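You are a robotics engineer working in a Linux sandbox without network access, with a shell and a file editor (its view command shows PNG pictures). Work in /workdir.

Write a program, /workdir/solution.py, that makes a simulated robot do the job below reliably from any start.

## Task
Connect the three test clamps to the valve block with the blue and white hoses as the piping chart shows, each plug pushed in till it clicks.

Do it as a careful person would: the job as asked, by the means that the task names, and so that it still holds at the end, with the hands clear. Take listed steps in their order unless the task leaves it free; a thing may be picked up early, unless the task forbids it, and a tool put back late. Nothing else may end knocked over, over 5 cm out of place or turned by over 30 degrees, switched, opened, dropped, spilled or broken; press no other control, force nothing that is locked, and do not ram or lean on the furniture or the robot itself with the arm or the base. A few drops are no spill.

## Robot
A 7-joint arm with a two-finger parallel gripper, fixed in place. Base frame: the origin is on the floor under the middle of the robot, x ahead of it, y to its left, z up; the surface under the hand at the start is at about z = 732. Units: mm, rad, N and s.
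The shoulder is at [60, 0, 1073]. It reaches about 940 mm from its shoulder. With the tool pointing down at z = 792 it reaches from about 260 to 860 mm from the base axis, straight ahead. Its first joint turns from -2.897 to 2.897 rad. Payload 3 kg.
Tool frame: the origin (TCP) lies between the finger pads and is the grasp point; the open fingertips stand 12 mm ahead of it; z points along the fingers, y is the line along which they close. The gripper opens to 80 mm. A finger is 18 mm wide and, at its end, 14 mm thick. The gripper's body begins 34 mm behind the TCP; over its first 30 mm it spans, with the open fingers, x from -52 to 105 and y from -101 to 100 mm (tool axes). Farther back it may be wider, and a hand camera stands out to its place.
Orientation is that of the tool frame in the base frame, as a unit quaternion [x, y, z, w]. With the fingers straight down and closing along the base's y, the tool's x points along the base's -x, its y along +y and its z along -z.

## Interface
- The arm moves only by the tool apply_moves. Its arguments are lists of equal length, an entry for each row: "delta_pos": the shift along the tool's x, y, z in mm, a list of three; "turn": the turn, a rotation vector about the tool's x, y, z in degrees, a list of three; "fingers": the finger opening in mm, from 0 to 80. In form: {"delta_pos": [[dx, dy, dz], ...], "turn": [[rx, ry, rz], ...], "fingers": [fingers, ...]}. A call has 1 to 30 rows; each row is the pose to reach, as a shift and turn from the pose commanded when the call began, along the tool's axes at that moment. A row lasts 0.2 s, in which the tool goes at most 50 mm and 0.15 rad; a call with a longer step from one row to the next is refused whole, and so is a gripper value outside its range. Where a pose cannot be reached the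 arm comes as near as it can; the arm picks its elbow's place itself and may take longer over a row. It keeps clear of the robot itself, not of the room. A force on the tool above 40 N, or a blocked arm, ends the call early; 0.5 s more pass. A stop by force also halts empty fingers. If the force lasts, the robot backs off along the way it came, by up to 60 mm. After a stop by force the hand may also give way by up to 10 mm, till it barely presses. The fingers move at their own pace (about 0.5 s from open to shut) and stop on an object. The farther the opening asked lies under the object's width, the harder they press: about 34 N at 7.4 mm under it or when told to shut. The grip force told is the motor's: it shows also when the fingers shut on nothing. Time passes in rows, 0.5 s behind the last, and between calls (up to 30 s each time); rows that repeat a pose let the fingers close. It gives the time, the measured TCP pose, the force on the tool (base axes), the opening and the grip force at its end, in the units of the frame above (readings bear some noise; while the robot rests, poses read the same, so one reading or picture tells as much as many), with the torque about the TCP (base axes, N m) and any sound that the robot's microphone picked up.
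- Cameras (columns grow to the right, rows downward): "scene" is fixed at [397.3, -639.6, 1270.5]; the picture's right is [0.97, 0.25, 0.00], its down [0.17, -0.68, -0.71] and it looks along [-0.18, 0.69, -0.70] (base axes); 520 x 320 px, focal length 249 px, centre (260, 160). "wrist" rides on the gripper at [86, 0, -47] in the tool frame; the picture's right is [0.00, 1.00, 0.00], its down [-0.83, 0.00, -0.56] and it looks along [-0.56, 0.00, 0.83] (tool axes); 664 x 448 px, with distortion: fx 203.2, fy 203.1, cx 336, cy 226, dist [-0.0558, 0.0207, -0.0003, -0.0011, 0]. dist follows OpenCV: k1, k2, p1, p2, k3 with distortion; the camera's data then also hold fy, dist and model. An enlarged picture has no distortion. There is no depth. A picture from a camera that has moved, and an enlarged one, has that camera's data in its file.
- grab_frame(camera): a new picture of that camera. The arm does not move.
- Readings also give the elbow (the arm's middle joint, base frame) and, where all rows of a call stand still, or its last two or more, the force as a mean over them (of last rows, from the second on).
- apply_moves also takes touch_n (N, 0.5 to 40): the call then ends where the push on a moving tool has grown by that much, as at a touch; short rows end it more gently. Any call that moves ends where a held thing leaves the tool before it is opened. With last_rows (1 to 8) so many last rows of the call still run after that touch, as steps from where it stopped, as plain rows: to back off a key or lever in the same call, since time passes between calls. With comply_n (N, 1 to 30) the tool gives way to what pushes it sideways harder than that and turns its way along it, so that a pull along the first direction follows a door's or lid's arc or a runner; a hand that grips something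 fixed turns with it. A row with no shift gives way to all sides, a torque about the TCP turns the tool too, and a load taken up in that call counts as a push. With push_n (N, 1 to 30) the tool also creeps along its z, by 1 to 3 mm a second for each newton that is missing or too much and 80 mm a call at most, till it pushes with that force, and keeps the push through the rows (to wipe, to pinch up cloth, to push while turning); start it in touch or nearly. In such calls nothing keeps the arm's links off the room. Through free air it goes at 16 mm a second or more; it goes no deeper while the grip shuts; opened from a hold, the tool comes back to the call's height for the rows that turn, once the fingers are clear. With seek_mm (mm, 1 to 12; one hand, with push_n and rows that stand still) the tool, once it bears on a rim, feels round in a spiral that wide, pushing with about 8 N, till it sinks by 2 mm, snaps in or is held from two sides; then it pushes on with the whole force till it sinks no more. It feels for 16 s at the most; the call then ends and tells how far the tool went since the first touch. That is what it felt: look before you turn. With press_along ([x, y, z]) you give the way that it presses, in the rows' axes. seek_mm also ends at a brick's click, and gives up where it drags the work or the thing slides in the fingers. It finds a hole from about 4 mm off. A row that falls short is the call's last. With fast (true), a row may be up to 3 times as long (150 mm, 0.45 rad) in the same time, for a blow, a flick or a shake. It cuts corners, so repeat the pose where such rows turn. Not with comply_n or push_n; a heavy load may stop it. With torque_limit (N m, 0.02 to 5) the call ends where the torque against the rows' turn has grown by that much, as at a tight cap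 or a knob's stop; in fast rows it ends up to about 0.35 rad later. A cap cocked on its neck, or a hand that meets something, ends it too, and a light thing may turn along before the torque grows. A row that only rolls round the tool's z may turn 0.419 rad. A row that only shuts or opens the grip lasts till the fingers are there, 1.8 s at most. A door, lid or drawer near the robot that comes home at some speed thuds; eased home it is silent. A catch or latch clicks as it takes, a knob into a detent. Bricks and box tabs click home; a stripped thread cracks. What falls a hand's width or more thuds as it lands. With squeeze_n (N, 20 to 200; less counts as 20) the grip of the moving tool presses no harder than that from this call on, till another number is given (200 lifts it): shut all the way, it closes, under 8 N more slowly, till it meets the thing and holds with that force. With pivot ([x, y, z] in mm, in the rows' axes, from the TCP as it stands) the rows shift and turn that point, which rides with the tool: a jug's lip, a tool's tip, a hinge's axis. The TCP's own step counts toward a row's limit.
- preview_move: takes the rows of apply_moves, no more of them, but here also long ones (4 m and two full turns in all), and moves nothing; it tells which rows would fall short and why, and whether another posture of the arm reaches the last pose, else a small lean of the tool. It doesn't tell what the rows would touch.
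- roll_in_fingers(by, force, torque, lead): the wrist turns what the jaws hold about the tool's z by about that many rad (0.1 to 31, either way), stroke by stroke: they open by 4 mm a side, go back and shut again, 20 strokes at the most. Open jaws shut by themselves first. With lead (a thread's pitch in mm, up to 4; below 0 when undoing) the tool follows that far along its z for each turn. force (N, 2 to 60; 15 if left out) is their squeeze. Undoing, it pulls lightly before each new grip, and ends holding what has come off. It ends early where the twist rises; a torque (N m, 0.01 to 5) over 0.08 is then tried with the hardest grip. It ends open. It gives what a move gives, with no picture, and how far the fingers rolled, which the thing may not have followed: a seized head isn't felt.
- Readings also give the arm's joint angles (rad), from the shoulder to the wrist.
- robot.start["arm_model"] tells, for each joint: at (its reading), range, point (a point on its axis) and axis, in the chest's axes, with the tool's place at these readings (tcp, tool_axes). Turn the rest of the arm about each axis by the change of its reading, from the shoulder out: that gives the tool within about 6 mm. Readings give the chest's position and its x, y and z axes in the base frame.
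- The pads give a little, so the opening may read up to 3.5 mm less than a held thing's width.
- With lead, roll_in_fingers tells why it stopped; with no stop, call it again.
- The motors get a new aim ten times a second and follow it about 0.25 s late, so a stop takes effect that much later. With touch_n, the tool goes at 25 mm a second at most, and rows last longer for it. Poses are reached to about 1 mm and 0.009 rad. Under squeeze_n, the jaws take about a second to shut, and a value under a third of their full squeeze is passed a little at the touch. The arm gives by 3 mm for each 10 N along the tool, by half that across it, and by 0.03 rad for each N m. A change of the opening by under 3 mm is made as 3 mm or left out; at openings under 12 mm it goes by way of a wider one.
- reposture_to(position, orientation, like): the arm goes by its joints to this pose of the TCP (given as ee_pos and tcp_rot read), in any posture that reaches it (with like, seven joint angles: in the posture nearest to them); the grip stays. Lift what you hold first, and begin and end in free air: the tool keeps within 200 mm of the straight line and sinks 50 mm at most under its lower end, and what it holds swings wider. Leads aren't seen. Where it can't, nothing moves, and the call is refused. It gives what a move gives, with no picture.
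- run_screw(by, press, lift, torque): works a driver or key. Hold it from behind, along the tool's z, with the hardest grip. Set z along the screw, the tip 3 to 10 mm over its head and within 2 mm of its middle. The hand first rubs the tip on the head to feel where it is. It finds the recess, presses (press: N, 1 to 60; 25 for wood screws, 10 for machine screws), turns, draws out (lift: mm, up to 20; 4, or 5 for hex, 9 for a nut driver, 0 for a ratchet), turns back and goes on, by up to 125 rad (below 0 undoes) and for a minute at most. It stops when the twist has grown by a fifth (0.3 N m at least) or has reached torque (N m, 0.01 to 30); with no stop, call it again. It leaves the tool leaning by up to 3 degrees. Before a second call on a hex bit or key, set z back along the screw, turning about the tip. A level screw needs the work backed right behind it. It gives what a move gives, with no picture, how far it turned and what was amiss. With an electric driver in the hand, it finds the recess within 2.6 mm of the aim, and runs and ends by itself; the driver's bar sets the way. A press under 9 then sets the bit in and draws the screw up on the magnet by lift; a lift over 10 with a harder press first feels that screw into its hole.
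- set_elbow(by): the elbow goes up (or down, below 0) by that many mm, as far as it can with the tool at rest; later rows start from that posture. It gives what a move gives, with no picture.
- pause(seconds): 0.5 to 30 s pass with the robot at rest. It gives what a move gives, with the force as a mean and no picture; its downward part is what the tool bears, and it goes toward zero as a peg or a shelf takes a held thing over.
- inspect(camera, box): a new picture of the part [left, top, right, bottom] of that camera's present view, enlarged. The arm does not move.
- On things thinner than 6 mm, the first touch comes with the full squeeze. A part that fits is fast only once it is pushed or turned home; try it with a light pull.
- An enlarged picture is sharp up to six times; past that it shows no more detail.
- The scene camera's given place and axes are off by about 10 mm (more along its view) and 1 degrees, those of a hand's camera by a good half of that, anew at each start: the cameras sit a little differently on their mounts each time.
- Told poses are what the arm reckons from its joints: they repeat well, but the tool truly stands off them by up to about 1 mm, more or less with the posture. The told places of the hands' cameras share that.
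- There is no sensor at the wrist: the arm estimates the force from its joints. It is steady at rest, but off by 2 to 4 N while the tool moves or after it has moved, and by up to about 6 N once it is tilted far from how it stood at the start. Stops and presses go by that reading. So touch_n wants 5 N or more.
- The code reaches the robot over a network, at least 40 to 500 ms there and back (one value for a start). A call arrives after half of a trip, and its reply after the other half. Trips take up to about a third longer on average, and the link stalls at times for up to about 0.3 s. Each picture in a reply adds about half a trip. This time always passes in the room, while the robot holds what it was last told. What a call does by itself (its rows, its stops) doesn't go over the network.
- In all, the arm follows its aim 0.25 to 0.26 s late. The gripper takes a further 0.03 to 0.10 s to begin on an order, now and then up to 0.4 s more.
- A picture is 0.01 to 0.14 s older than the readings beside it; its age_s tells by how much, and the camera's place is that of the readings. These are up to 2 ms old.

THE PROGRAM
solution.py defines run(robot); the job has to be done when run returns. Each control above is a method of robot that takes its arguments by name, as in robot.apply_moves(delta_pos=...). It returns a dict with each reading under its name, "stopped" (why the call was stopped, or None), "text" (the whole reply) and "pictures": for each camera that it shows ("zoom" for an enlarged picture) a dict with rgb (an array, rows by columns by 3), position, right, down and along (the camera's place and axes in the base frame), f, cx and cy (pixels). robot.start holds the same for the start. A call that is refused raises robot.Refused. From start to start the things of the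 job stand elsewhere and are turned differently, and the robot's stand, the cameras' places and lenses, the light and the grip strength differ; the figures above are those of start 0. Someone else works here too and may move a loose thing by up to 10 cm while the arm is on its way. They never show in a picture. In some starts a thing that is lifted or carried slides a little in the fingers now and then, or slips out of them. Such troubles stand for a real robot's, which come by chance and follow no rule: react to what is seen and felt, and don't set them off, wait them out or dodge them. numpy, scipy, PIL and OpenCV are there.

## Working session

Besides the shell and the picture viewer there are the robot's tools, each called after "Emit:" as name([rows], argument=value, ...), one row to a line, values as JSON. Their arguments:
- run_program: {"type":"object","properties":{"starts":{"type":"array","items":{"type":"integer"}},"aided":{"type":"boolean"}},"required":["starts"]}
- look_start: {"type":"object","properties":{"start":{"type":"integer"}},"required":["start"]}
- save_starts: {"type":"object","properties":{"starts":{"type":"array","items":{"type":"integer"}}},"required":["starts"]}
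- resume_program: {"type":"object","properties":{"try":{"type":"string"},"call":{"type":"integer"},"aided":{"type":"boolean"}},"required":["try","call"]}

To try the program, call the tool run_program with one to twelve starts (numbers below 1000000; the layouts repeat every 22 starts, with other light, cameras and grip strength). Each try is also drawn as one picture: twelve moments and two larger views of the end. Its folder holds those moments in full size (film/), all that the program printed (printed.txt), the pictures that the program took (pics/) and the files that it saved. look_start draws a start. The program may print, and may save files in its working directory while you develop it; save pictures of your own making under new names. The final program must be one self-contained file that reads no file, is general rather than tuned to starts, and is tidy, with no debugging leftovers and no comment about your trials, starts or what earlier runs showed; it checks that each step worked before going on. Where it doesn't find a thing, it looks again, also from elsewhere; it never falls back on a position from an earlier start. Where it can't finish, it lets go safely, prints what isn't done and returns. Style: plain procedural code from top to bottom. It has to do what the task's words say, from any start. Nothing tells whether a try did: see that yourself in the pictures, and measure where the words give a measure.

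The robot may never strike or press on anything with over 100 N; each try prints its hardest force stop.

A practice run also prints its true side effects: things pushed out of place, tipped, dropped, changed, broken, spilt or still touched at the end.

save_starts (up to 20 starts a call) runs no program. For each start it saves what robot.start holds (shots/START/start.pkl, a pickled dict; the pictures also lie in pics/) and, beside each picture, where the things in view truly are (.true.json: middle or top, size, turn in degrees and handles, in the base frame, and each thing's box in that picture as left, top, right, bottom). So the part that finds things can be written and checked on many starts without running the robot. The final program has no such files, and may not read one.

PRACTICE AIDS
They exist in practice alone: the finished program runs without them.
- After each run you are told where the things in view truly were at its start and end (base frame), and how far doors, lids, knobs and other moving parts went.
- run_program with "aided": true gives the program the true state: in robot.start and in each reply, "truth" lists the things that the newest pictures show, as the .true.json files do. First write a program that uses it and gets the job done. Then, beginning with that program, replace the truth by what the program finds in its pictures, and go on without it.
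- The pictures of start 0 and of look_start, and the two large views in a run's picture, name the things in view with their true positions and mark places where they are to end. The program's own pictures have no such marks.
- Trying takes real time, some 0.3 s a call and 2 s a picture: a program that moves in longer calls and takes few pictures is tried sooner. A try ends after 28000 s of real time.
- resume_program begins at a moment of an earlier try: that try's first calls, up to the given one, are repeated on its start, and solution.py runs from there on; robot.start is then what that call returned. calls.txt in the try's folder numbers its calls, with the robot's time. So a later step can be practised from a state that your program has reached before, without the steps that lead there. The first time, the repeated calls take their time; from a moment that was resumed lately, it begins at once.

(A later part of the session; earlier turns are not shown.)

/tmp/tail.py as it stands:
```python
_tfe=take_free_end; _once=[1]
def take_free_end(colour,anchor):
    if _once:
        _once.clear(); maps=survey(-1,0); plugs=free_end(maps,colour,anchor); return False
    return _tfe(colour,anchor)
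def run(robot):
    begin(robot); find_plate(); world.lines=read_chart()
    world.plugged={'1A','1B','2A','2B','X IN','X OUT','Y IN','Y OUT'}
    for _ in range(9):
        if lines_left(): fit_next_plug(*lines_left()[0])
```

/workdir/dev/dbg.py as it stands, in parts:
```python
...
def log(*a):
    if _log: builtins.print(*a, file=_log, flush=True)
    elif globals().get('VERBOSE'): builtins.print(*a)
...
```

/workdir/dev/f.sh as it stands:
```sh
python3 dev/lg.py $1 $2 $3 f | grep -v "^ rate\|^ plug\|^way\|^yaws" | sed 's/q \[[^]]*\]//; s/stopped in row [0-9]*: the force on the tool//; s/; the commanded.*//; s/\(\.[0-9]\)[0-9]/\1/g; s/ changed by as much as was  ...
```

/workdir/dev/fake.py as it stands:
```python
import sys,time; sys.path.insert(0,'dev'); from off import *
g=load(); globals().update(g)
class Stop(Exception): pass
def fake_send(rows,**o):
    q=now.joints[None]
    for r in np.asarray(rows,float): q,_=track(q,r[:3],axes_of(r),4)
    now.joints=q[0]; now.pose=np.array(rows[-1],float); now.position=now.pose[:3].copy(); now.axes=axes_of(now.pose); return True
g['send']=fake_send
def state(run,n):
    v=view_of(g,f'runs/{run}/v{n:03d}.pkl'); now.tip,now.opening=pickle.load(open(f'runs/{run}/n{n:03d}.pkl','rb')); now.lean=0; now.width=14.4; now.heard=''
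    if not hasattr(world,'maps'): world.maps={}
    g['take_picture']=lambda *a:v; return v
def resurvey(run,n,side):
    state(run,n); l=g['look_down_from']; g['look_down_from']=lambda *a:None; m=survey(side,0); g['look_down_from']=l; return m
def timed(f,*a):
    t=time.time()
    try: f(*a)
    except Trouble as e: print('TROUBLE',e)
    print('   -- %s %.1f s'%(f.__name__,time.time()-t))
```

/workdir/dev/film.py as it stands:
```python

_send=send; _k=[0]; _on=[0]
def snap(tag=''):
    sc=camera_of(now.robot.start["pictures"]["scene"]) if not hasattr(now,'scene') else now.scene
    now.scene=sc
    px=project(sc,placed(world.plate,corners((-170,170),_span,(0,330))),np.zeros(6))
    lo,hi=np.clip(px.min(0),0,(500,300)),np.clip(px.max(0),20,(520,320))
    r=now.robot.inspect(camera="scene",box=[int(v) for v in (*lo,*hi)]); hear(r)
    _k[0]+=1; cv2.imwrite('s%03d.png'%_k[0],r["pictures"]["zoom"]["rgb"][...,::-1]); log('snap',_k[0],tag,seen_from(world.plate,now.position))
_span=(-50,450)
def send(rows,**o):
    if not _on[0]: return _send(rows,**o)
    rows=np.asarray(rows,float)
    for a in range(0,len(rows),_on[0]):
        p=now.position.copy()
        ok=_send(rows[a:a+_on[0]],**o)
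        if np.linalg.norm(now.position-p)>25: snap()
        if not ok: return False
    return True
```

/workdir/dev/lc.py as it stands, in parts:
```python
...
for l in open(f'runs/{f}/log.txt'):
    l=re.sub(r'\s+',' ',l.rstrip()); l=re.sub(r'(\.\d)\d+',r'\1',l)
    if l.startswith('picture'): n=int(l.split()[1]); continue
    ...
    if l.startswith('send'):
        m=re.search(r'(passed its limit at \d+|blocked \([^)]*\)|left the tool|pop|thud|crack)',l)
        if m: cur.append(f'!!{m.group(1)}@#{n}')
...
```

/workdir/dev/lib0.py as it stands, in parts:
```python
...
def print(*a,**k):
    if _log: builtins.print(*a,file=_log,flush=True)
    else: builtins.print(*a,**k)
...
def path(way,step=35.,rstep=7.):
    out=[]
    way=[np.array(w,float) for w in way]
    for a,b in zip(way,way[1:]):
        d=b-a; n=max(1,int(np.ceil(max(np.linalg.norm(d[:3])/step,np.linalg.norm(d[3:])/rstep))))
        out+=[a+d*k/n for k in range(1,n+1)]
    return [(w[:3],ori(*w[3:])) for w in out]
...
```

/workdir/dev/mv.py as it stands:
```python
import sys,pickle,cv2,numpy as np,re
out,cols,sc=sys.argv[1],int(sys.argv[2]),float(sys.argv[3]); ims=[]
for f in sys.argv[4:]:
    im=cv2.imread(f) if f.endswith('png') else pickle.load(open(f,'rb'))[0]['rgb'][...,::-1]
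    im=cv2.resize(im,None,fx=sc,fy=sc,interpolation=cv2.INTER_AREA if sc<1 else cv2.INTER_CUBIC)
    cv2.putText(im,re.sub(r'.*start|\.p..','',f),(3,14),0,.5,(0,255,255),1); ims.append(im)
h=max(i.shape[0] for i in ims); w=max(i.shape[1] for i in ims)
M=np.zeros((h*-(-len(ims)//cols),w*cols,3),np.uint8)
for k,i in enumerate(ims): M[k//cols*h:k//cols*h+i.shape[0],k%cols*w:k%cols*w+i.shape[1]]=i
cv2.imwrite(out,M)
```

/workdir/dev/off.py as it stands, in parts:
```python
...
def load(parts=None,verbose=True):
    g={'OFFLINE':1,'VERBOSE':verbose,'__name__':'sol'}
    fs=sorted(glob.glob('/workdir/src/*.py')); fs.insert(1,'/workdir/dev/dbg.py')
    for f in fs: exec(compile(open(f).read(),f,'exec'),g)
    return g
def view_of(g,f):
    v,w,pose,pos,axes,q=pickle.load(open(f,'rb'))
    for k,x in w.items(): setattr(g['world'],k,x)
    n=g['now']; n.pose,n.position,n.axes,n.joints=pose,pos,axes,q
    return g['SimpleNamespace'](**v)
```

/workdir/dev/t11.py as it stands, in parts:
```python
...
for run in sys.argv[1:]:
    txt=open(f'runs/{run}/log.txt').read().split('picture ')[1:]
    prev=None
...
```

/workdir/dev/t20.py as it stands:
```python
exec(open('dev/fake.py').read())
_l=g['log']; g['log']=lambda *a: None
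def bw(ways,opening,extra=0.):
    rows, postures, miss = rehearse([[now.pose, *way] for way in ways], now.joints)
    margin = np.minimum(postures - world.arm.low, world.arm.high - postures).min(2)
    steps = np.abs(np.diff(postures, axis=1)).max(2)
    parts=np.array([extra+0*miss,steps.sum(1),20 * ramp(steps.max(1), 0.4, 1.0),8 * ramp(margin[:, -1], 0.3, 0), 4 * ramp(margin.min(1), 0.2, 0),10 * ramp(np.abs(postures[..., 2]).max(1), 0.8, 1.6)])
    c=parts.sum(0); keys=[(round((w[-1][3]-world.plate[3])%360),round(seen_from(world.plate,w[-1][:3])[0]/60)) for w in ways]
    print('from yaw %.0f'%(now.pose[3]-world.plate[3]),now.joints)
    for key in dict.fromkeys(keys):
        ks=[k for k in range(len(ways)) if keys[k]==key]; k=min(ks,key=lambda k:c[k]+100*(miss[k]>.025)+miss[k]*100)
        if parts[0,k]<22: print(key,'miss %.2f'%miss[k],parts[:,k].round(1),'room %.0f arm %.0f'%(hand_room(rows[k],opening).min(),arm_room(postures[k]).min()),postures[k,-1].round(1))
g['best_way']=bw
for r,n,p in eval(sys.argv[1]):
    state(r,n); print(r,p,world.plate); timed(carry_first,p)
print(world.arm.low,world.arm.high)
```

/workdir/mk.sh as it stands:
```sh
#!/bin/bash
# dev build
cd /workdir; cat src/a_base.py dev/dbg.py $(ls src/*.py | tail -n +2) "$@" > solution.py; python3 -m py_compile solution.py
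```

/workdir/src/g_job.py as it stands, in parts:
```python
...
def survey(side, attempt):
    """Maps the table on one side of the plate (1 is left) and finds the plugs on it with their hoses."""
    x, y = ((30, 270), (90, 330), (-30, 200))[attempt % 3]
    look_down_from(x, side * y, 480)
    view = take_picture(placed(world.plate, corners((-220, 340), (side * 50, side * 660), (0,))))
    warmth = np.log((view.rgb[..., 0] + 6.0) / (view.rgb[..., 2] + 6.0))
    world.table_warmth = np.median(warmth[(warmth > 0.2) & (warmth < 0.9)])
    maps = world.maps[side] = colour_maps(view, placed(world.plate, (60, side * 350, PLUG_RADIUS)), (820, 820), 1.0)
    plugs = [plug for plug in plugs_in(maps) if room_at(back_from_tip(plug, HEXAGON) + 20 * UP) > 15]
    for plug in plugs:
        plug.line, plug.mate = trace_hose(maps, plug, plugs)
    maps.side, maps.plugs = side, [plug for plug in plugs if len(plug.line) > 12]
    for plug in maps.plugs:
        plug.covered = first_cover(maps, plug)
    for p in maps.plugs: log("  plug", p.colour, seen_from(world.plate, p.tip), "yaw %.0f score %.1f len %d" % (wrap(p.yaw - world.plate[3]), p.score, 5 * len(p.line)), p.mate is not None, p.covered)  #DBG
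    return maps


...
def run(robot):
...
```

Emit:
run_program(starts=[121,122,123,124,125,126,127,128])

```text
start 121: the program ran to its end; ended at 2020 s after 790 calls; force stops 11, the hardest at 47 N; side effects: none; picture: runs/034_start121/film.png
truly, at the start (base frame, mm): blue test hose middle [286.0, 565.0, 729.0]; blue hose plug middle [338.0, 640.0, 728.0], turned -21.0 degrees; blue hose plug middle [389.0, 537.0, 728.0], turned -80.0 degrees; blue test hose middle [21.0, 599.0, 724.0]; blue test hose middle [664.0, 233.0, 724.0]; blue hose plug middle [672.0, 346.0, 728.0], turned -105.0 degrees; blue hose plug middle [713.0, 335.0, 728.0], turned -105.0 degrees; white test hose middle [144.0, 607.0, 724.0]; white hose plug middle [240.0, 667.0, 728.0], turned -159.0 degrees; white hose plug middle [255.0, 628.0, 728.0], turned -159.0 degrees; white test hose middle [480.0, 127.0, 724.0]; white hose plug middle [534.0, 227.0, 728.0], turned -129.0 degrees; white hose plug middle [567.0, 200.0, 728.0], turned -129.0 degrees; white test hose middle [628.0, -49.0, 724.0]; white hose plug middle [671.0, 55.0, 728.0], turned -123.0 degrees; white hose plug middle [706.0, 32.0, 728.0], turned -123.0 degrees
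truly, at the end (base frame, mm): blue test hose middle [315.0, 448.0, 810.0]; blue test hose middle [357.0, 387.0, 798.0]; blue hose plug middle [317.0, 492.0, 783.0], turned -12.0 degrees; blue test hose middle [664.0, 233.0, 724.0]; blue hose plug middle [672.0, 346.0, 728.0], turned -105.0 degrees; blue hose plug middle [713.0, 335.0, 728.0], turned -105.0 degrees; white test hose middle [271.0, 487.0, 773.0]; white test hose middle [541.0, 99.0, 724.0]; white hose plug middle [534.0, 229.0, 728.0], turned -103.0 degrees; white hose plug middle [677.0, 122.0, 728.0], turned -177.0 degrees; white test hose middle [253.0, 510.0, 770.0]; white hose plug middle [332.0, 421.0, 804.0], turned -28.0 degrees; white hose plug middle [145.0, 579.0, 728.0], turned 161.0 degrees
1B to Y IN: the plug was held up or lost on its way; trying again
2A to X OUT: the hand is caught in a hose; trying again
the hand is caught in a hose
1B to Y IN: the hose in port 1B could not be lifted out; trying again
1B to Y IN: the plug was held up or lost over port 1B; trying again
1B to Y IN: the plug was held up or lost over port 1B; trying again
1B to Y IN: the plug is not where it was seen; trying again
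1B to Y IN: the plug was held up or lost over port 1B; trying again
1B to Y IN: the plug was held up or lost over port 1B; trying again
1B to Y IN: the plug was held up or lost over port 1B; trying again
1B to Y IN: the plug was held up or lost over port 1B; trying again
1B to Y IN: the plug is not where it was seen; trying again
1B to Y IN: the plug does not sit well in the fingers; trying again
1B to Y IN: the plug was held up or lost over port 1B; trying again
1B to Y IN: the plug was held up or lost over port 1B; trying again
1B to Y IN: the plug was held up or lost over port 1B; trying again
1B to Y IN: the plug does not sit well in the fingers; trying again
1B to Y IN: the plug was held up or lost over port 1B; trying again
1B to Y IN: the plug was held up or lost over port 1B; trying again
1B to Y IN: the fingers did not close on a hose; trying again
1B to Y IN: the plug was held up or lost over port 1B; trying again
1B to Y IN: the plug was held up or lost over port 1B; trying again
1B to Y IN: the plug was held up or lost over port 1B; trying again
1B to Y IN: the plug was held up or lost over port 1B; trying again
1B to Y IN: the plug does not sit well in the fingers; trying again
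1B to Y IN: the plug was held up or lost over port 1B; trying again
Not connected: 1B to Y IN, 2B to X IN, 3A to Z OUT, 3B to Z IN

start 122: the program ran to its end; ended at 1126 s after 438 calls; force stops 1, the hardest at 40 N; side effects: none; picture: runs/034_start122/film.png
truly, at the start (base frame, mm): blue test hose middle [438.0, 332.0, 724.0]; blue hose plug middle [487.0, 455.0, 729.0], turned -69.0 degrees; blue hose plug middle [565.0, 303.0, 728.0], turned -156.0 degrees; blue test hose middle [458.0, 491.0, 724.0]; blue hose plug middle [570.0, 514.0, 728.0], turned -179.0 degrees; blue hose plug middle [570.0, 472.0, 728.0], turned 179.0 degrees; blue test hose middle [520.0, -277.0, 724.0]; blue hose plug middle [616.0, -216.0, 728.0], turned -158.0 degrees; blue hose plug middle [632.0, -255.0, 728.0], turned -158.0 degrees; white test hose middle [560.0, 369.0, 724.0]; white hose plug middle [654.0, 432.0, 728.0], turned -157.0 degrees; white hose plug middle [671.0, 394.0, 728.0], turned -156.0 degrees; white test hose middle [373.0, -127.0, 724.0]; white hose plug middle [487.0, -127.0, 728.0], turned 169.0 degrees; white hose plug middle [479.0, -169.0, 728.0], turned 169.0 degrees; white test hose middle [415.0, -302.0, 726.0]
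truly, at the end (base frame, mm): blue test hose middle [507.0, 132.0, 822.0]; blue hose plug middle [522.0, 224.0, 783.0], turned -118.0 degrees; blue hose plug middle [388.0, 124.0, 794.0], turned -97.0 degrees; blue test hose middle [479.0, 206.0, 866.0]; blue hose plug middle [388.0, 242.0, 794.0], turned -116.0 degrees; blue hose plug middle [522.0, 124.0, 783.0], turned -175.0 degrees; blue test hose middle [503.0, 0.0, 839.0]; blue hose plug middle [388.0, 6.0, 794.0], turned -30.0 degrees; blue hose plug middle [522.0, 24.0, 783.0], turned -167.0 degrees; white test hose middle [483.0, 98.0, 825.0]; white hose plug middle [388.0, 76.0, 794.0], turned -42.0 degrees; white hose plug middle [522.0, 176.0, 783.0], turned -59.0 degrees; white test hose middle [449.0, -29.0, 891.0]; white hose plug middle [388.0, -42.0, 794.0], turned 30.0 degrees; white hose plug middle [522.0, -24.0, 783.0], turned -33.0 degrees; white test hose middle [435.0, 142.0, 874.0]
2A to X OUT: no blue hose was found that can be taken; trying again
All six hoses are connected.

start 123: the program ran to its end; ended at 2049 s after 801 calls; force stops 1, the hardest at 47 N; side effects: none; picture: runs/034_start123/film.png
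truly, at the start (base frame, mm): blue test hose middle [97.0, 640.0, 726.0]; blue hose plug middle [194.0, 687.0, 728.0], turned -165.0 degrees; blue hose plug middle [215.0, 652.0, 728.0], turned -162.0 degrees; blue test hose middle [-38.0, 737.0, 724.0]; blue hose plug middle [43.0, 816.0, 728.0], turned -146.0 degrees; blue hose plug middle [66.0, 782.0, 728.0], turned -146.0 degrees; blue test hose middle [488.0, 165.0, 724.0]; blue hose plug middle [558.0, 255.0, 728.0], turned -138.0 degrees; blue hose plug middle [586.0, 223.0, 728.0], turned -138.0 degrees; white test hose middle [75.0, 700.0, 726.0]; white hose plug middle [154.0, 783.0, 728.0], turned -143.0 degrees; white hose plug middle [176.0, 748.0, 728.0], turned 131.0 degrees; white test hose middle [421.0, 226.0, 724.0]; white hose plug middle [486.0, 319.0, 728.0], turned -136.0 degrees; white hose plug middle [515.0, 289.0, 728.0], turned -136.0 degrees; white test hose middle [618.0, 155.0, 724.0]
truly, at the end (base frame, mm): blue test hose middle [196.0, 532.0, 794.0]; blue hose plug middle [317.0, 492.0, 783.0], turned -12.0 degrees; blue hose plug middle [139.0, 481.0, 795.0], turned 80.0 degrees; blue test hose middle [178.0, 498.0, 795.0]; blue hose plug middle [246.0, 563.0, 783.0], turned -19.0 degrees; blue test hose middle [489.0, 164.0, 724.0]; blue hose plug middle [558.0, 255.0, 728.0], turned -136.0 degrees; blue hose plug middle [586.0, 223.0, 728.0], turned -138.0 degrees; white test hose middle [218.0, 464.0, 805.0]; white hose plug middle [256.0, 364.0, 794.0], turned -154.0 degrees; white hose plug middle [280.0, 529.0, 783.0], turned -76.0 degrees; white test hose middle [68.0, 487.0, 785.0]; white hose plug middle [24.0, 626.0, 728.0], turned 168.0 degrees; white hose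 plug middle [173.0, 447.0, 794.0], turned -67.0 degrees; white test hose middle [618.0, 155.0, 724.0]; white hose plug middle [675.0, 252.0, 728.0], turned -131.0 degrees
1B to Y IN: the fingers did not close on a hose; trying again
1B to Y IN: the plug was taken badly; trying again
2A to X OUT: the hand is caught in a hose; trying again
the hand is caught in a hose
2A to X OUT: the hand was held up on its way; trying again
2A to X OUT: the plug was taken badly; trying again
1B to Y IN: the plug is not where it was seen; trying again
1B to Y IN: the fingers did not close on a hose; trying again
1B to Y IN: the plug was taken badly; trying again
1B to Y IN: the fingers did not close on a plug; trying again
1B to Y IN: the plug slipped out; trying again
Not connected: 2B to X IN, 3A to Z OUT, 3B to Z IN

start 124: the program ran to its end; ended at 1238 s after 492 calls; force stops 0; side effects: none; picture: runs/034_start124/film.png
truly, at the start (base frame, mm): blue test hose middle [477.0, 323.0, 724.0]; blue hose plug middle [579.0, 366.0, 728.0], turned -162.0 degrees; blue hose plug middle [592.0, 326.0, 728.0], turned -160.0 degrees; blue test hose middle [468.0, 505.0, 724.0]; blue hose plug middle [582.0, 499.0, 728.0], turned 166.0 degrees; blue hose plug middle [572.0, 458.0, 728.0], turned 166.0 degrees; blue test hose middle [428.0, -273.0, 726.0]; blue hose plug middle [515.0, -200.0, 728.0], turned -115.0 degrees; blue hose plug middle [536.0, -237.0, 728.0], turned -148.0 degrees; white test hose middle [546.0, 367.0, 725.0]; white hose plug middle [657.0, 375.0, 728.0], turned 178.0 degrees; white hose plug middle [656.0, 333.0, 728.0], turned 174.0 degrees; white test hose middle [573.0, -106.0, 725.0]; white hose plug middle [624.0, -16.0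, 728.0], turned 176.0 degrees; white hose plug middle [610.0, -46.0, 728.0], turned 5.0 degrees; white test hose middle [392.0, -290.0, 727.0]
truly, at the end (base frame, mm): blue test hose middle [472.0, 209.0, 873.0]; blue hose plug middle [388.0, 242.0, 794.0], turned -113.0 degrees; blue hose plug middle [522.0, 124.0, 783.0], turned -164.0 degrees; blue test hose middle [434.0, 210.0, 856.0]; blue hose plug middle [522.0, 224.0, 783.0], turned -60.0 degrees; blue hose plug middle [388.0, 124.0, 794.0], turned -62.0 degrees; blue test hose middle [440.0, 72.0, 864.0]; blue hose plug middle [388.0, 6.0, 794.0], turned 150.0 degrees; blue hose plug middle [522.0, 24.0, 783.0], turned 7.0 degrees; white test hose middle [507.0, 93.0, 823.0]; white hose plug middle [522.0, 176.0, 783.0], turned -115.0 degrees; white hose plug middle [388.0, 76.0, 794.0], turned -79.0 degrees; white test hose middle [430.0, 5.0, 865.0]; white hose plug middle [522.0, -24.0, 783.0], turned -85.0 degrees; white hose plug middle [388.0, -42.0, 794.0], turned -164.0 degrees; white test hose middle [433.0, 142.0, 873.0]
3A to Z OUT: the plug did not click into port Z OUT; trying again
3B to Z IN: the plug was taken badly; trying again
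All six hoses are connected.

start 125: the program ran to its end; ended at 1024 s after 368 calls; force stops 0; side effects: none; picture: runs/034_start125/film.png
truly, at the start (base frame, mm): blue test hose middle [491.0, 209.0, 724.0]; blue hose plug middle [586.0, 234.0, 728.0], turned -136.0 degrees; blue hose plug middle [606.0, 197.0, 728.0], turned -156.0 degrees; blue test hose middle [490.0, 443.0, 724.0]; blue hose plug middle [602.0, 425.0, 728.0], turned 160.0 degrees; blue hose plug middle [588.0, 385.0, 728.0], turned 160.0 degrees; blue test hose middle [480.0, -284.0, 724.0]; blue hose plug middle [593.0, -278.0, 728.0], turned 172.0 degrees; blue hose plug middle [588.0, -320.0, 728.0], turned 172.0 degrees; white test hose middle [569.0, 258.0, 724.0]; white hose plug middle [662.0, 282.0, 728.0], turned -148.0 degrees; white hose plug middle [684.0, 246.0, 728.0], turned -148.0 degrees; white test hose middle [385.0, -292.0, 727.0]; white hose plug middle [484.0, -238.0, 728.0], turned 18.0 degrees; white hose plug middle [497.0, -278.0, 728.0], turned 17.0 degrees; white test hose middle [541.0, -450.0, 724.0]
truly, at the end (base frame, mm): blue test hose middle [486.0, 101.0, 844.0]; blue hose plug middle [522.0, 24.0, 783.0], turned 120.0 degrees; blue hose plug middle [388.0, 142.0, 794.0], turned -72.0 degrees; blue test hose middle [479.0, 45.0, 817.0]; blue hose plug middle [522.0, 124.0, 783.0], turned -114.0 degrees; blue hose plug middle [388.0, 24.0, 794.0], turned -52.0 degrees; blue test hose middle [478.0, -91.0, 885.0]; blue hose plug middle [388.0, -94.0, 794.0], turned -90.0 degrees; blue hose plug middle [522.0, -76.0, 783.0], turned -121.0 degrees; white test hose middle [508.0, -10.0, 813.0]; white hose plug middle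 [522.0, 76.0, 783.0], turned -131.0 degrees; white hose plug middle [388.0, -24.0, 794.0], turned -85.0 degrees; white test hose middle [469.0, -147.0, 891.0]; white hose plug middle [388.0, -142.0, 794.0], turned 179.0 degrees; white hose plug middle [522.0, -124.0, 783.0], turned 152.0 degrees; white test hose middle [437.0, 45.0, 870.0]
1B to Y IN: the fingers met something beside the plug; trying again
All six hoses are connected.

start 126: the program ran to its end; ended at 892 s after 339 calls; force stops 0; side effects: none; picture: runs/034_start126/film.png
truly, at the start (base frame, mm): blue test hose middle [246.0, 554.0, 724.0]; blue hose plug middle [323.0, 619.0, 728.0], turned -131.0 degrees; blue hose plug middle [355.0, 591.0, 728.0], turned -134.0 degrees; blue test hose middle [148.0, 782.0, 724.0]; blue hose plug middle [256.0, 817.0, 728.0], turned -173.0 degrees; blue hose plug middle [261.0, 775.0, 728.0], turned -173.0 degrees; blue test hose middle [482.0, 76.0, 724.0]; white test hose middle [241.0, 651.0, 724.0]; white hose plug middle [303.0, 746.0, 728.0], turned -133.0 degrees; white hose plug middle [333.0, 717.0, 728.0], turned -133.0 degrees; white test hose middle [505.0, 166.0, 724.0]; white hose plug middle [578.0, 252.0, 728.0], turned -140.0 degrees; white hose plug middle [606.0, 220.0, 728.0], turned -140.0 degrees; white test hose middle [637.0, 77.0, 724.0]; white hose plug middle [739.0, 129.0, 728.0], turned -167.0 degrees; white hose plug middle [748.0, 88.0, 728.0], turned -167.0 degrees
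truly, at the end (base frame, mm): blue test hose middle [313.0, 460.0, 851.0]; blue hose plug middle [209.0, 410.0, 794.0], turned -81.0 degrees; blue hose plug middle [388.0, 421.0, 783.0], turned -116.0 degrees; blue test hose middle [360.0, 384.0, 800.0]; blue hose plug middle [293.0, 327.0, 794.0], turned -24.0 degrees; blue hose plug middle [317.0, 492.0, 783.0], turned -11.0 degrees; blue test hose middle [399.0, 325.0, 888.0]; blue hose plug middle [458.0, 351.0, 783.0], turned 12.0 degrees; blue hose plug middle [376.0, 243.0, 794.0], turned -111.0 degrees; white test hose middle [290.0, 395.0, 857.0]; white hose plug middle [327.0, 293.0, 794.0], turned -1.0 degrees; white hose plug middle [351.0, 458.0, 783.0], turned -69.0 degrees; white test hose middle [309.0, 375.0, 873.0]; white hose plug middle [422.0, 388.0, 783.0], turned -10.0 degrees; white hose plug middle [243.0, 376.0, 794.0], turned -27.0 degrees; white test hose middle [427.0, 292.0, 884.0]
All six hoses are connected.

start 127: the program ran to its end; ended at 1932 s after 827 calls; force stops 1, the hardest at 61 N; side effects: none; picture: runs/034_start127/film.png
truly, at the start (base frame, mm): blue test hose middle [449.0, 257.0, 724.0]; blue hose plug middle [557.0, 239.0, 728.0], turned 162.0 degrees; blue hose plug middle [550.0, 199.0, 728.0], turned 159.0 degrees; blue test hose middle [453.0, 388.0, 724.0]; blue hose plug middle [529.0, 475.0, 728.0], turned -142.0 degrees; blue hose plug middle [553.0, 441.0, 728.0], turned -144.0 degrees; blue test hose middle [572.0, -314.0, 724.0]; blue hose plug middle [671.0, -259.0, 728.0], turned -161.0 degrees; blue hose plug middle [684.0, -299.0, 728.0], turned -161.0 degrees; white test hose middle [454.0, 269.0, 729.0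]; white hose plug middle [538.0, 334.0, 728.0], turned -74.0 degrees; white hose plug middle [576.0, 287.0, 728.0], turned 14.0 degrees; white test hose middle [427.0, -221.0, 724.0]; white hose plug middle [540.0, -200.0, 728.0], turned 176.0 degrees; white hose plug middle [537.0, -241.0, 728.0], turned 176.0 degrees; white test hose middle [493.0, -455.0, 724.0]
truly, at the end (base frame, mm): blue test hose middle [468.0, -140.0, 825.0]; blue hose plug middle [522.0, -76.0, 783.0], turned 145.0 degrees; blue hose plug middle [388.0, -94.0, 794.0], turned 150.0 degrees; blue test hose middle [427.0, 123.0, 808.0]; blue hose plug middle [388.0, 24.0, 794.0], turned -45.0 degrees; blue hose plug middle [522.0, 124.0, 783.0], turned -105.0 degrees; blue test hose middle [414.0, 45.0, 837.0]; blue hose plug middle [522.0, 24.0, 783.0], turned -1.0 degrees; blue hose plug middle [388.0, 142.0, 794.0], turned 36.0 degrees; white test hose middle [417.0, 68.0, 819.0]; white hose plug middle [388.0, -24.0, 794.0], turned -69.0 degrees; white hose plug middle [522.0, 76.0, 783.0], turned -132.0 degrees; white test hose middle [461.0, -103.0, 888.0]; white hose plug middle [522.0, -124.0, 783.0], turned -29.0 degrees; white hose plug middle [388.0, -142.0, 794.0], turned 179.0 degrees; white test hose middle [433.0, 37.0, 879.0]
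1A to Y OUT: the plug was taken badly; trying again
1B to Y IN: the plug was taken badly; trying again
2A to X OUT: the plug does not sit well in the fingers; trying again
the hand is caught in a hose
2A to X OUT: the plug does not sit well in the fingers; trying again
2A to X OUT: the plug does not sit well in the fingers; trying again
2A to X OUT: the plug does not sit well in the fingers; trying again
2A to X OUT: the plug does not sit well in the fingers; trying again
1B to Y IN: the plug was taken badly; trying again
2A to X OUT: the plug did not click into port X OUT; trying again
the hand is caught in a hose
2A to X OUT: the hand was held up on its way; trying again
All six hoses are connected.

start 128: the program ran to its end; ended at 2572 s after 890 calls; force stops 1, the hardest at 41 N; side effects: none; picture: runs/034_start128/film.png
truly, at the start (base frame, mm): blue test hose middle [201.0, 593.0, 724.0]; blue hose plug middle [266.0, 687.0, 728.0], turned -135.0 degrees; blue hose plug middle [295.0, 657.0, 728.0], turned -135.0 degrees; blue test hose middle [-86.0, 690.0, 724.0]; blue hose plug middle [-12.0, 776.0, 728.0], turned -142.0 degrees; blue hose plug middle [14.0, 742.0, 728.0], turned -142.0 degrees; blue test hose middle [601.0, 276.0, 724.0]; blue hose plug middle [624.0, 390.0, 728.0], turned -131.0 degrees; blue hose plug middle [655.0, 361.0, 728.0], turned -134.0 degrees; white test hose middle [88.0, 652.0, 724.0]; white hose plug middle [175.0, 725.0, 728.0], turned -151.0 degrees; white hose plug middle [196.0, 689.0, 728.0], turned -151.0 degrees; white test hose middle [512.0, 214.0, 724.0]; white hose plug middle [550.0, 322.0, 728.0], turned -120.0 degrees; white hose plug middle [586.0, 301.0, 728.0], turned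 -123.0 degrees; white test hose middle [690.0, 233.0, 724.0]
truly, at the end (base frame, mm): blue test hose middle [298.0, 528.0, 865.0]; blue hose plug middle [209.0, 481.0, 794.0], turned -27.0 degrees; blue hose plug middle [387.0, 492.0, 783.0], turned -71.0 degrees; blue test hose middle [354.0, 470.0, 810.0]; blue hose plug middle [293.0, 397.0, 794.0], turned -59.0 degrees; blue hose plug middle [317.0, 563.0, 783.0], turned -68.0 degrees; blue test hose middle [370.0, 399.0, 858.0]; blue hose plug middle [458.0, 421.0, 783.0], turned -57.0 degrees; blue hose plug middle [376.0, 314.0, 794.0], turned -109.0 degrees; white test hose middle [375.0, 437.0, 805.0]; white hose plug middle [327.0, 363.0, 794.0], turned -24.0 degrees; white hose plug middle [351.0, 529.0, 783.0], turned -15.0 degrees; white test hose middle [432.0, 362.0, 886.0]; white hose plug middle [492.0, 387.0, 783.0], turned 17.0 degrees; white hose plug middle [410.0, 280.0, 794.0], turned -121.0 degrees; white test hose middle [172.0, 541.0, 771.0]
2B to X IN: the hose in port X IN could not be lifted out; trying again
2B to X IN: the fingers did not close on a hose; trying again
2B to X IN: no white hose was found that can be taken; trying again
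2B to X IN: no white hose was found that can be taken; trying again
2B to X IN: no white hose was found that can be taken; trying again
2B to X IN: no white hose was found that can be taken; trying again
2B to X IN: no white hose was found that can be taken; trying again
2B to X IN: no white hose was found that can be taken; trying again
2B to X IN: no white hose was found that can be taken; trying again
2B to X IN: no white hose was found that can be taken; trying again
2B to X IN: the plug did not click into port 2B; trying again
2B to X IN: the plug did not click into port 2B; trying again
2B to X IN: the plug did not click into port 2B; trying again
Not connected: 2B to X IN
```

```bash
cd /workdir; cat > dev/lb.py <<'E'
"""only eventful steps: lb.py run_start [from to]"""
import subprocess,sys,re
for l in subprocess.run(['python3','dev/lc.py']+sys.argv[1:],capture_output=True,text=True).stdout.split('\n'):
    if re.search('=>|HOOK|!!|UNPLUG|check',l):
        l=re.sub(r'(HOOK#\d+ ?)+',lambda m:'HOOK%s x%d '%(m.group(1)[4:].strip(),m.group(0).count('HOOK')),l)
        l=re.sub(r'(d-?\d+\.\d(m\[[^]]*\])? )+(d\d+\.\dS)',r'OK',l); l=re.sub(r' ?took\([^)]*\)','',l); l=re.sub(r'\[(\d+)\.\d [^L]*L(-?\d+)\.\d( c...)?\]',r'[\1 L\2\3]',l)
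        print(l.replace('the plug ','').replace('passed its limit at ','F').replace("'",'')[:260])
E
for s in 121 123; do echo "--- $s"; python3 dev/lb.py 034_start$s | head -14; done;  for s in 122 124 125 126 127 128; do echo "--- $s"; python3 dev/lb.py 034_start$s | head -14; done
```

```text
--- 121
#18 t183 1B Y IN white -: #21[37 L0] 1B,y245,t95 #22[39 L2] OK HOOK#22 x2 
#23 t256 1B Y IN white 1B: #26[38 L-3] !!left the tool@#26 => was held up or lost on its way
#33 t364 X OUT 2A blue -: aside#33 !!thud@#33 #37[39 L0] XOUT,y290,t85 #38[40 L-4] OK HOOK#38 x8 => the hand is caught in a hose HOOK#38 x8 =>  the hand is caught in a hose
#39 t526 X OUT 2A blue X OUT: !!pop@#38 aside#39 #43[37 L-0] #44[39 L-0] OK check [2B, 3A, 3B, X IN, Y IN, Z IN, Z OUT]
#48 t638 1B Y IN white 1B: UNPLUG#49 !!left the tool@#50 => the hose in port 1B could not be lifted out check [1B, 2B, 3A, 3B, X IN, Y IN, Z IN, Z OUT]
#54 t688 1B Y IN white -: #58[37 L-1] 1B,y325,t90 #59[39 L-0] !!left the tool@#59 => was held up or lost over port 1B
#60 t745 1B Y IN white -: #63[37 L-0] 1B,y325,t90 #64[37 L-1] !!left the tool@#64 => was held up or lost over port 1B
#65 t797 1B Y IN white -: aside#65 => is not where it was seen
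#68 t839 1B Y IN white -: #71[37 L-0] 1B,y325,t90 #72[38 L-1] !!F43@#72 => was held up or lost over port 1B
#73 t898 1B Y IN white -: #76[38 L-1] 1B,y325,t90 #77[39 L-2] !!left the tool@#77 => was held up or lost over port 1B
#78 t951 1B Y IN white -: #81[37 L-1] 1B,y325,t90 #82[39 L-1] !!F41@#82 => was held up or lost over port 1B
#83 t997 1B Y IN white -: aside#83 #87[38 L0] 1B,y335,t90 #88[39 L-0] !!left the tool@#88 => was held up or lost over port 1B
#89 t1070 1B Y IN white -: => is not where it was seen
#92 t1092 1B Y IN white -: #95[36 L1] 1B,y325,t90 #96[38 L-0] d-10.8 #97[20 L-0 c0.4] #98[20 L5 c0.3] => does not sit well in the fingers
--- 123
#25 t234 1B Y IN white 1B: aside#25 => the fingers did not close on a hose
#26 t258 1B Y IN white 1B: #29[30 L-4 c0.5] => was taken badly
#36 t367 X OUT 2A blue -: aside#36 aside#37 #41[38 L-2] XOUT,y290,t85 #42[39 L-1] OK HOOK#42 x8 => the hand is caught in a hose HOOK#42 x8 =>  the hand is caught in a hose
#43 t553 X OUT 2A blue X OUT: !!F47@#42 => the hand was held up on its way HOOK#42 x1 !!pop@#42 !!pop@#44 check [1B, 2A, 2B, 3A, 3B, X IN, Y IN, Z IN, Z OUT]
#46 t580 X OUT 2A blue X OUT: !!thud@#47 #49[44 L-1] => was taken badly HOOK#49 x1 check [1B, 2A, 2B, 3A, 3B, X IN, Y IN, Z IN, Z OUT]
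#59 t722 1B Y IN white -: => is not where it was seen
#68 t819 1B Y IN white 1B: UNPLUG#69 !!pop@#70 #71[40 L1] 1B,y335,t95 #72[39 L-0] OK
#73 t884 1B Y IN white 1B: UNPLUG#74 !!pop@#75 #76[40 L-0] 1B,y330,t90 #77[41 L0] OK
#78 t957 1B Y IN white 1B: UNPLUG#79 !!pop@#80 #81[39 L-0] 1B,y335,t95 #82[40 L-1] OK
#83 t1024 1B Y IN white 1B: UNPLUG#84 !!pop@#85 #86[40 L-2] 1B,y335,t90 #87[40 L2] OK
#88 t1095 1B Y IN white 1B: UNPLUG#89 !!pop@#90 #91[39 L-0] 1B,y335,t95 #92[40 L-0] OK
#93 t1165 1B Y IN white 1B: UNPLUG#94 !!pop@#95 #96[40 L-2] 1B,y335,t90 #97[41 L1] OK
#98 t1236 1B Y IN white 1B: UNPLUG#99 !!pop@#100 #101[40 L-1] 1B,y335,t95 #102[40 L-2] OK
#103 t1301 1B Y IN white 1B: UNPLUG#104 !!pop@#105 #106[39 L-6] 1B,y320,t90 #107[40 L-2] OK
--- 122
#30 t312 X OUT 2A blue -: aside#30 !!F40@#30 aside#31 aside#32 aside#33 => no blue hose was found that can be taken
#62 t786 Z OUT 3A blue 3A: UNPLUG#63 !!pop@#64 #65[39 L-2] 3A,y225,t-70 #66[40 L-2] OK
#80 t1059 Z IN 3B white 3B: #83[38 L-1] #84[39 L-0] OK check []
--- 124
#46 t513 X IN 2B white X IN: #49[37 L-2] #50[38 L-3] OK HOOK#50 x1 
#59 t732 Z OUT 3A blue 3A: UNPLUG#60 !!pop@#61 #62[40 L-5] 3A,y345,t-105 #63[39 L-6] OK
#64 t811 Z OUT 3A blue 3A: aside#64 aside#65 #69[35 L5] #70[37 L7] d-0.1 d12.3m[5.42.4] #71[36 L12] d-1.2 d9.5m[3.43.0] d10.2 d10.7 d11.9 d12.8 d13.5 #72[33 L15] d-1.0 d2.7m[-4.60.3 ] d10.0 d10.1 d11.6 d14.1 => did not click into port Z OUT
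#78 t1066 Z IN 3B white -: aside#78 #82[38 L-38 c0.5] => was taken badly
#88 t1170 Z IN 3B white Z IN: #91[37 L-4] #92[40 L-2] OK check []
--- 125
#23 t226 1B Y IN white 1B: UNPLUG#24 !!pop@#25 #26[39 L-2] 1B,y300,t90 #27[40 L-0] OK
#28 t301 1B Y IN white 1B: aside#28 => the fingers met something beside the plug
#75 t949 Z IN 3B white Z IN: #78[36 L-1] #79[38 L-0] OK check []
--- 126
#17 t148 1B Y IN white -: #20[38 L0] 1B,y245,t85 #21[40 L-0] OK HOOK#21 x2 
#65 t816 Z IN 3B white Z IN: #68[36 L-1] #69[38 L2] OK check []
--- 127
#12 t75 1A Y OUT blue 1A: #15[44 L-6] => was taken badly
#26 t232 1B Y IN white 1B: #29[46 L-4] => was taken badly
#35 t319 X OUT 2A blue -: aside#35 #39[39 L-4] XOUT,y290,t85 #40[35 L-44 c0.2] => does not sit well in the fingers !!thud@#40 HOOK#40 x8 =>  the hand is caught in a hose
#41 t422 X OUT 2A blue -: #44[39 L-2] XOUT,y290,t85 #45[34 L-44 c0.2] => does not sit well in the fingers !!thud@#45
#46 t460 X OUT 2A blue -: #49[38 L-4] XOUT,y290,t85 #50[33 L-44 c0.2] => does not sit well in the fingers !!thud@#50 HOOK#50 x5 
#51 t526 X OUT 2A blue -: #54[39 L1] XOUT,y290,t85 #55[33 L-44 c0.3] => does not sit well in the fingers
#56 t567 X OUT 2A blue -: !!thud@#55 aside#56 #63[39 L-3] XOUT,y290,t85 #64[42 L-44 c0.5] => does not sit well in the fingers !!thud@#64 !!pop@#64 check [1B, 2A, 2B, 3A, 3B, X IN, X OUT, Z IN, Z OUT]
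#68 t666 1B Y IN white Y IN: UNPLUG#69 !!pop@#70 #71[38 L0] 1B,y300,t90 #72[38 L-0] OK
#73 t737 1B Y IN white 1B: #76[42 L19] => was taken badly
#82 t827 X OUT 2A blue -: #85[37 L-4] XOUT,y295,t85 #86[41 L-44 c0.5] #87[40 L0] d1.4 d9.8m[-3.60.1] d10.2 d10.3 d10.6 d11.1 d11.5 #88[39 L-33] #89[39 L1] d1.7 d9.6m[-3.90.3] d10.4 d10.6 d11.0 d10.7 d11.3 #90[37 L-34] #91[38 L-2] d3.3 d9.2 d9.3 d9.5 d9.8 d10.2
#92 t1017 X OUT 2A blue -: !!F61@#91 => the hand was held up on its way HOOK#91 x3 
#92 t1041 X OUT 2A blue -: aside#92 #96[39 L-4] XOUT,y290,t85 #97[42 L-2] OK !!pop@#97 !!thud@#99 check [2A, 2B, 3A, 3B, X IN, Y IN, Z IN, Z OUT]
#101 t1131 1B Y IN white 1B: UNPLUG#102 !!pop@#103 #104[38 L-0] 1B,y300,t105 #105[37 L-5] OK
#112 t1302 X OUT 2A blue X OUT: UNPLUG#113 !!pop@#114 #115[39 L-4] XOUT,y290,t90 #116[39 L-7] OK
--- 128
#28 t316 X OUT 2A blue -: aside#28 #32[37 L-4] XOUT,y290,t85 #33[39 L-4] OK HOOK#33 x1 
#69 t948 Z IN 3B white Z IN: #72[38 L-2] #73[40 L-1] OK check [2B]
#77 t1036 X IN 2B white X IN: UNPLUG#78 !!pop@#79 => the hose in port X IN could not be lifted out !!F41@#79 !!thud@#79 check [2B, X IN]
#83 t1097 X IN 2B white -: aside#83 => the fingers did not close on a hose
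#84 t1126 X IN 2B white -: => no white hose was found that can be taken
#92 t1196 X IN 2B white -: => no white hose was found that can be taken
#100 t1268 X IN 2B white -: => no white hose was found that can be taken
#108 t1339 X IN 2B white -: => no white hose was found that can be taken
#116 t1413 X IN 2B white -: => no white hose was found that can be taken
#124 t1485 X IN 2B white -: => no white hose was found that can be taken
#132 t1557 X IN 2B white -: => no white hose was found that can be taken
#140 t1628 X IN 2B white -: => no white hose was found that can be taken
#148 t1700 X IN 2B white -: aside#150 !!pop@#150 aside#151 #155[38 L-3] XIN,y245,t85 #156[39 L-4] OK check [2B]
#160 t1849 X IN 2B white X IN: UNPLUG#161 !!pop@#162 #163[39 L-2] XIN,y250,t90 #164[40 L1] OK
```

```bash
cd /workdir; python3 dev/mv.py v/a.png 4 0.46 runs/034_start121/v0{33,38,39,27}.pkl runs/034_start123/v0{36,42,43,68}.pkl runs/034_start127/v0{35,40,45,41}.pkl; grep -n "HOOKED" runs/034_start121/log.txt | sed -n 3,12p | sed 's/\(\.[0-9]\)[0-9]*/\1/g' | tr -s ' ' | cut -c1-140;  python3 dev/t20.py "(('034_start121',37,['X OUT']),('034_start127',39,['X OUT']),('030_start5',38,['X OUT']))" | cut -c1-150 | grep "miss 0.0[012]\|OUT"
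```

```text
386:HOOKED [ 1.1 -0.5 -2.9 0.2 0.6 -0.0] [-1.2 0.4 -4.7 ] [ 0.2 0.6 -0.0] 145.8 3.1
389:HOOKED [ 4.1 -1.4 -0.5 0.1 0.3 -0.1] [ 1.0 -0.1 -1.0] [-0.0 0.0 -0.0] 20.3 53.1
392:HOOKED [ 4.5 -3.1 -5.7 0.6 0.8 -0.1] [ 1.3 -2.3 -5.8 ] [ 0.6 0.7 -0.1] 154.3 -43.3
395:HOOKED [ 2. -1.5 -3.8 0.4 0.6 -0.1] [-0.2 -0.3 -4.9 ] [ 0.4 0.5 -0.0] 137.2 -32.6
398:HOOKED [ 4.3 -2.7 -6.1 0.4 0.8 -0.0] [ 2.2 -1.4 -7.8] [0.2 0.6 0.1] 83.8 -4.2
401:HOOKED [ 3.2 -1.9 -3.5 0.4 0.6 -0.1] [ 0.5 -1.6 -4.6 ] [ 0.5 0.5 -0.1] 159.3 -51.4
404:HOOKED [ 6.6 -2.3 -5.1 0.3 1.0 -0.0] [ 4.0 -1.4 -5.7] [0.4 0.7 0.0] 155.1 -5.0
407:HOOKED [ 4.5 -1.8 -3.6 0.4 0.8 -0.0] [ 1.0 -1.1 -5.7] [ 0.4 0.5 -0.1] 122.7 -19.2
412:HOOKED [ 3.3 -0.4 -6.8 0.3 0.8 0.1] [ 1.3 0.7 -7.9] [ 0.2 0.7 -0.1] 96.4 14.8
415:HOOKED [ 3.1 -1.8 -4.3 0.4 0.7 -0.2] [ 1.2 -1.1 -5.2] [0.3 0.6 0.0] 129.2 -12.5
034_start121 ['X OUT'] [356.57 356.81 720.5   44.81]
(165, -1) miss 0.00 [ 6.2  4.8  0.   3.5  0.6 10. ] room 11 arm 125 [-0.6 -0.8  2.2  2.8  0.3 -0.4  1.1]
(235, -1) miss 0.01 [ 3.8  5.7  2.1  0.   0.  10. ] room 10 arm 150 [-1.  -0.4  2.3  2.7  2.3  0.7 -2.6]
(250, -1) miss 0.00 [5.6 4.4 0.  0.  0.  0. ] room 10 arm 139 [ 0.7  0.3  0.4  2.6  1.9  0.5 -2.8]
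(290, -1) miss 0.00 [6.2 3.4 0.  0.  0.  0. ] room 11 arm 124 [ 0.5  0.4  0.5  2.5  0.9  0.7 -2.6]
(305, -1) miss 0.00 [6.7 3.2 0.  0.  0.  0. ] room 11 arm 124 [ 0.5  0.4  0.5  2.4  0.7  0.8 -2.5]
(320, -1) miss 0.00 [7.2 3.1 0.  0.  0.  0. ] room 10 arm 128 [ 0.5  0.5  0.5  2.3  0.4  1.  -2.6]
TROUBLE there is no way to port X OUT
034_start127 ['X OUT'] [454.8   -0.19 720.74  -0.05]
(165, -1) miss 0.02 [ 6.2  7.9  2.8  8.   4.  10. ] room 11 arm 121 [-1.4 -0.7  2.4  3.   0.6 -0.6  1. ]
(235, -1) miss 0.00 [3.8 7.1 0.5 2.5 2.9 0.2] room 10 arm 145 [-0.   0.1  0.3  2.8  2.3  0.6 -2.9]
(250, -1) miss 0.00 [5.6 5.4 0.  2.  2.4 0. ] room 10 arm 139 [ 0.4  0.1 -0.2  2.8  1.9  0.7 -2.8]
(290, -1) miss 0.00 [6.2 4.6 0.  0.  0.  0. ] room 11 arm 130 [ 0.2  0.2 -0.   2.6  1.1  0.9 -2.8]
(305, -1) miss 0.00 [6.7 4.4 0.  0.  0.  0. ] room 11 arm 132 [ 0.1  0.3  0.   2.6  0.9  0.9 -2.8]
(320, -1) miss 0.00 [7.2 4.3 0.  0.  0.  0. ] room 11 arm 139 [ 0.3  0.3 -0.2  2.5  0.7  1.  -2.9]
TROUBLE there is no way to port X OUT
030_start5 ['X OUT'] [404.63 100.23 720.87  -0.02]
(250, -1) miss 0.00 [5.5 4.5 0.1 1.8 1.7 0. ] room 10 arm 139 [ 0.6  0.1  0.   2.8  2.4  0.6 -2.9]
(290, -1) miss 0.00 [6.2 3.9 0.  0.  0.  0. ] room 11 arm 130 [ 0.2  0.2  0.2  2.7  1.4  0.7 -2.8]
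(305, -1) miss 0.00 [6.7 4.  0.  0.  0.  0. ] room 11 arm 129 [ 0.   0.2  0.4  2.6  1.1  0.7 -2.7]
(320, -1) miss 0.00 [7.2 4.1 0.  0.  0.  0. ] room 11 arm 131 [-0.1  0.3  0.5  2.6  0.7  0.8 -2.7]
TROUBLE there is no way to port X OUT
```

View /workdir/v/a.png

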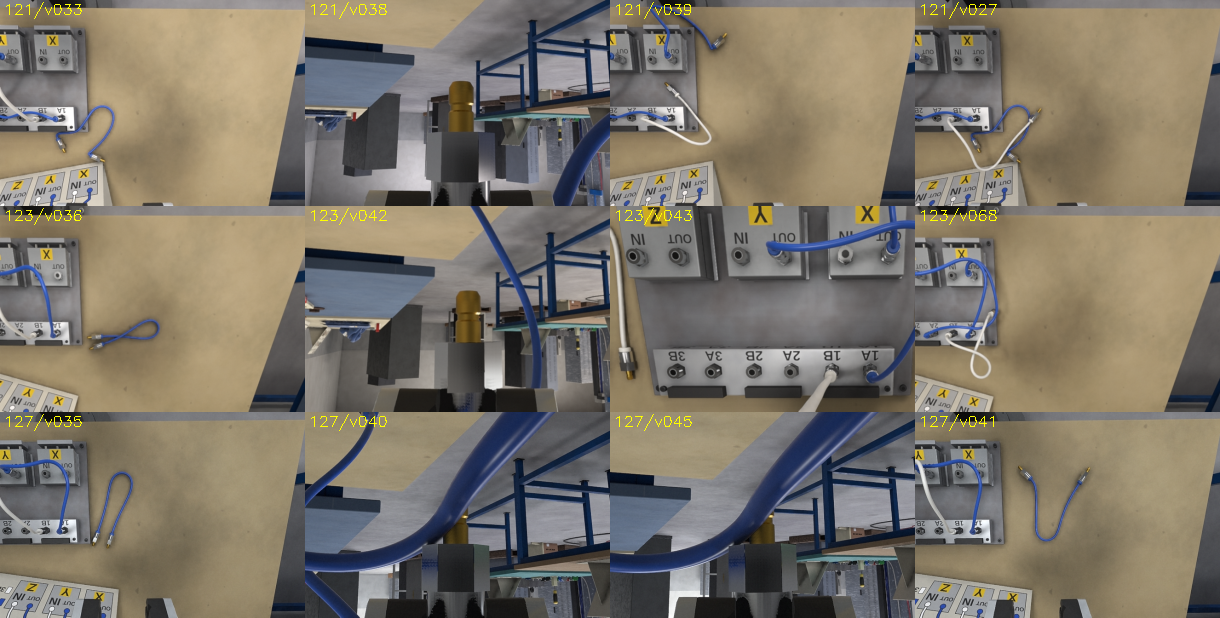

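```bash
cd /workdir; cat > dev/pf.py <<'E'
"""plate-frame log of sends: pf.py run from to"""
import sys,re,pickle,numpy as np
sys.path.insert(0,'dev'); from off import *
g=load(verbose=False); run=sys.argv[1]; a,b=int(sys.argv[2]),int(sys.argv[3]); view_of(g,f'runs/{run}/v{a:03d}.pkl'); W=g['world']; n=0
for l in open(f'runs/{run}/log.txt'):
    if l.startswith('picture'): n=int(l.split()[1])
    if not a<=n<=b: continue
    if l.startswith('send'):
        v=[np.array(x.split(),float) for x in re.findall(r'\[([^]]*)\]',l)[:3]]; p=g['seen_from'](W.plate,v[0][:3]+v[1]); t=g['seen_from'](W.plate,v[0][:3])
        st=' STOP'+(' touch' if 'changed by' in l else ' '+l.split('stopped')[1][10:50]) if 'stopped' in l else ''
        print(' t%.0f (%d,%d,%d) y%d p%d'%(float(l.split()[3]),*p,(v[0][3]-W.plate[3])%360,v[0][4]),'F',g['seen_from'](W.plate*(0,0,0,1),v[2]).round().astype(int),'w'+l.split(' w ')[1].split()[0],st+(' of (%d,%d,%d)'%tuple(t) if st else ''))
    elif l.startswith('HOOKED'): print('HOOK lever %.0f %.0f'%tuple(map(float,l.split()[-2:])))
    elif not re.match(r'  rate|  plug|way|yaws|close|slide|elbow|seek',l): print(re.sub(r' +',' ',re.sub(r'(\.\d)\d+',r'\1',l.rstrip()))[:110])
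E
python3 dev/pf.py 034_start121 38 38 | sed -n 9,42p
```

```text
depth 10.4 [ 1. -1. 20.] rock 0 torque 0.4
heard snap
 t435 (-63,132,90) y290 p-40 F [ 2 -4 14] w14.3 
depth 15.0 [ 2. -0. 14.] at rock 0 snap
 t436 (-63,132,90) y290 p-40 F [ 3 -5 12] w14.3 
 t437 (-63,132,90) y290 p-40 F [ 5 -6 -5] w14.3 
 t439 (-63,132,90) y290 p-40 F [ 1 -4  2] w29.4 
 t446 (-50,88,215) y290 p-40 F [ 1 -3 -1] w29.4  STOP touch of (-47,85,264)
 t448 (-46,80,203) y290 p-42 F [ 1 -2  2] w29.4 
HOOK lever 146 3
 t453 (-71,146,233) y290 p-42 F [ 3 -4 -1] w29.4  STOP touch of (-72,148,264)
 t456 (-64,133,231) y290 p-41 F [ 1 -3  1] w29.4 
HOOK lever 20 53
 t458 (-65,133,241) y290 p-41 F [ 0 -4 -4] w29.4  STOP touch of (-64,133,264)
 t461 (-62,123,231) y290 p-42 F [ 2 -3  0] w29.4 
HOOK lever 154 -43
 t462 (-62,120,226) y290 p15 F [ 1 -4 -2] w29.4  STOP touch of (-48,81,264)
 t465 (-62,112,216) y290 p-35 F [ 1 -2  1] w29.4 
HOOK lever 137 -33
 t468 (-78,159,223) y290 p-35 F [ 2 -5 -3] w29.4  STOP touch of (-85,178,264)
 t471 (-76,151,214) y289 p-36 F [ 1 -2  2] w29.4 
HOOK lever 84 -4
 t472 (-76,147,210) y289 p15 F [ 2 -3 -3] w29.4  STOP touch of (-60,108,264)
 t475 (-73,136,200) y290 p-29 F [ 2 -2  1] w29.4 
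HOOK lever 159 -51
 t477 (-85,168,206) y290 p-29 F [ 3 -6 -5] w29.4  STOP touch of (-97,202,264)
 t480 (-80,157,199) y290 p-29 F [ 1 -2  1] w29.4 
HOOK lever 155 -5
 t482 (-78,151,194) y290 p15 F [ 3 -5 -2] w29.4  STOP touch of (-65,115,264)
 t484 (-75,141,186) y290 p-21 F [ 2 -3  2] w29.4 
HOOK lever 123 -19
TROUBLE the hand is caught in a hose
 t487 (-75,141,186) y290 p-21 F [ 2 -3  2] w29.4 
 t489 (-72,136,200) y290 p-21 F [ 1 -3 -5] w29.4  STOP touch of (-70,132,264)
```

```bash
cd /workdir; grep -n "44[4-9]\.[0-9]" runs/034_start121/calls.txt | cut -c1-120; python3 dev/resume.py 034_start121 38 'now.tip=None; now.opening=OPEN; now.pose=pose_of(now.position,now.axes)
global _span; _span=(-100,250)
snap(); take_picture()
p=now.pose.copy()
for pitch in (-60,-75,-90):
    go(np.r_[p[:3]+10*UP,p[3],pitch,0],step=10.,turn=4.,touch_n=11); snap()
go(shifted(now.pose,60*UP),step=10.,touch_n=11); snap()
go(shifted(now.pose,60*UP),step=10.,touch_n=11); snap()'; cat dev/film.py >> solution.py; sed -i 's/corners((-170,170),_span,(0,330))/corners((-170,130),_span,(40,300))/' solution.py
```

```text
176:176 446.0 s apply_moves
177:177 447.2 s pause
178:178 448.5 s apply_moves
570:570 1448.2 s apply_moves
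571:571 1448.4 s inspect
167 426.4 s inspect
```

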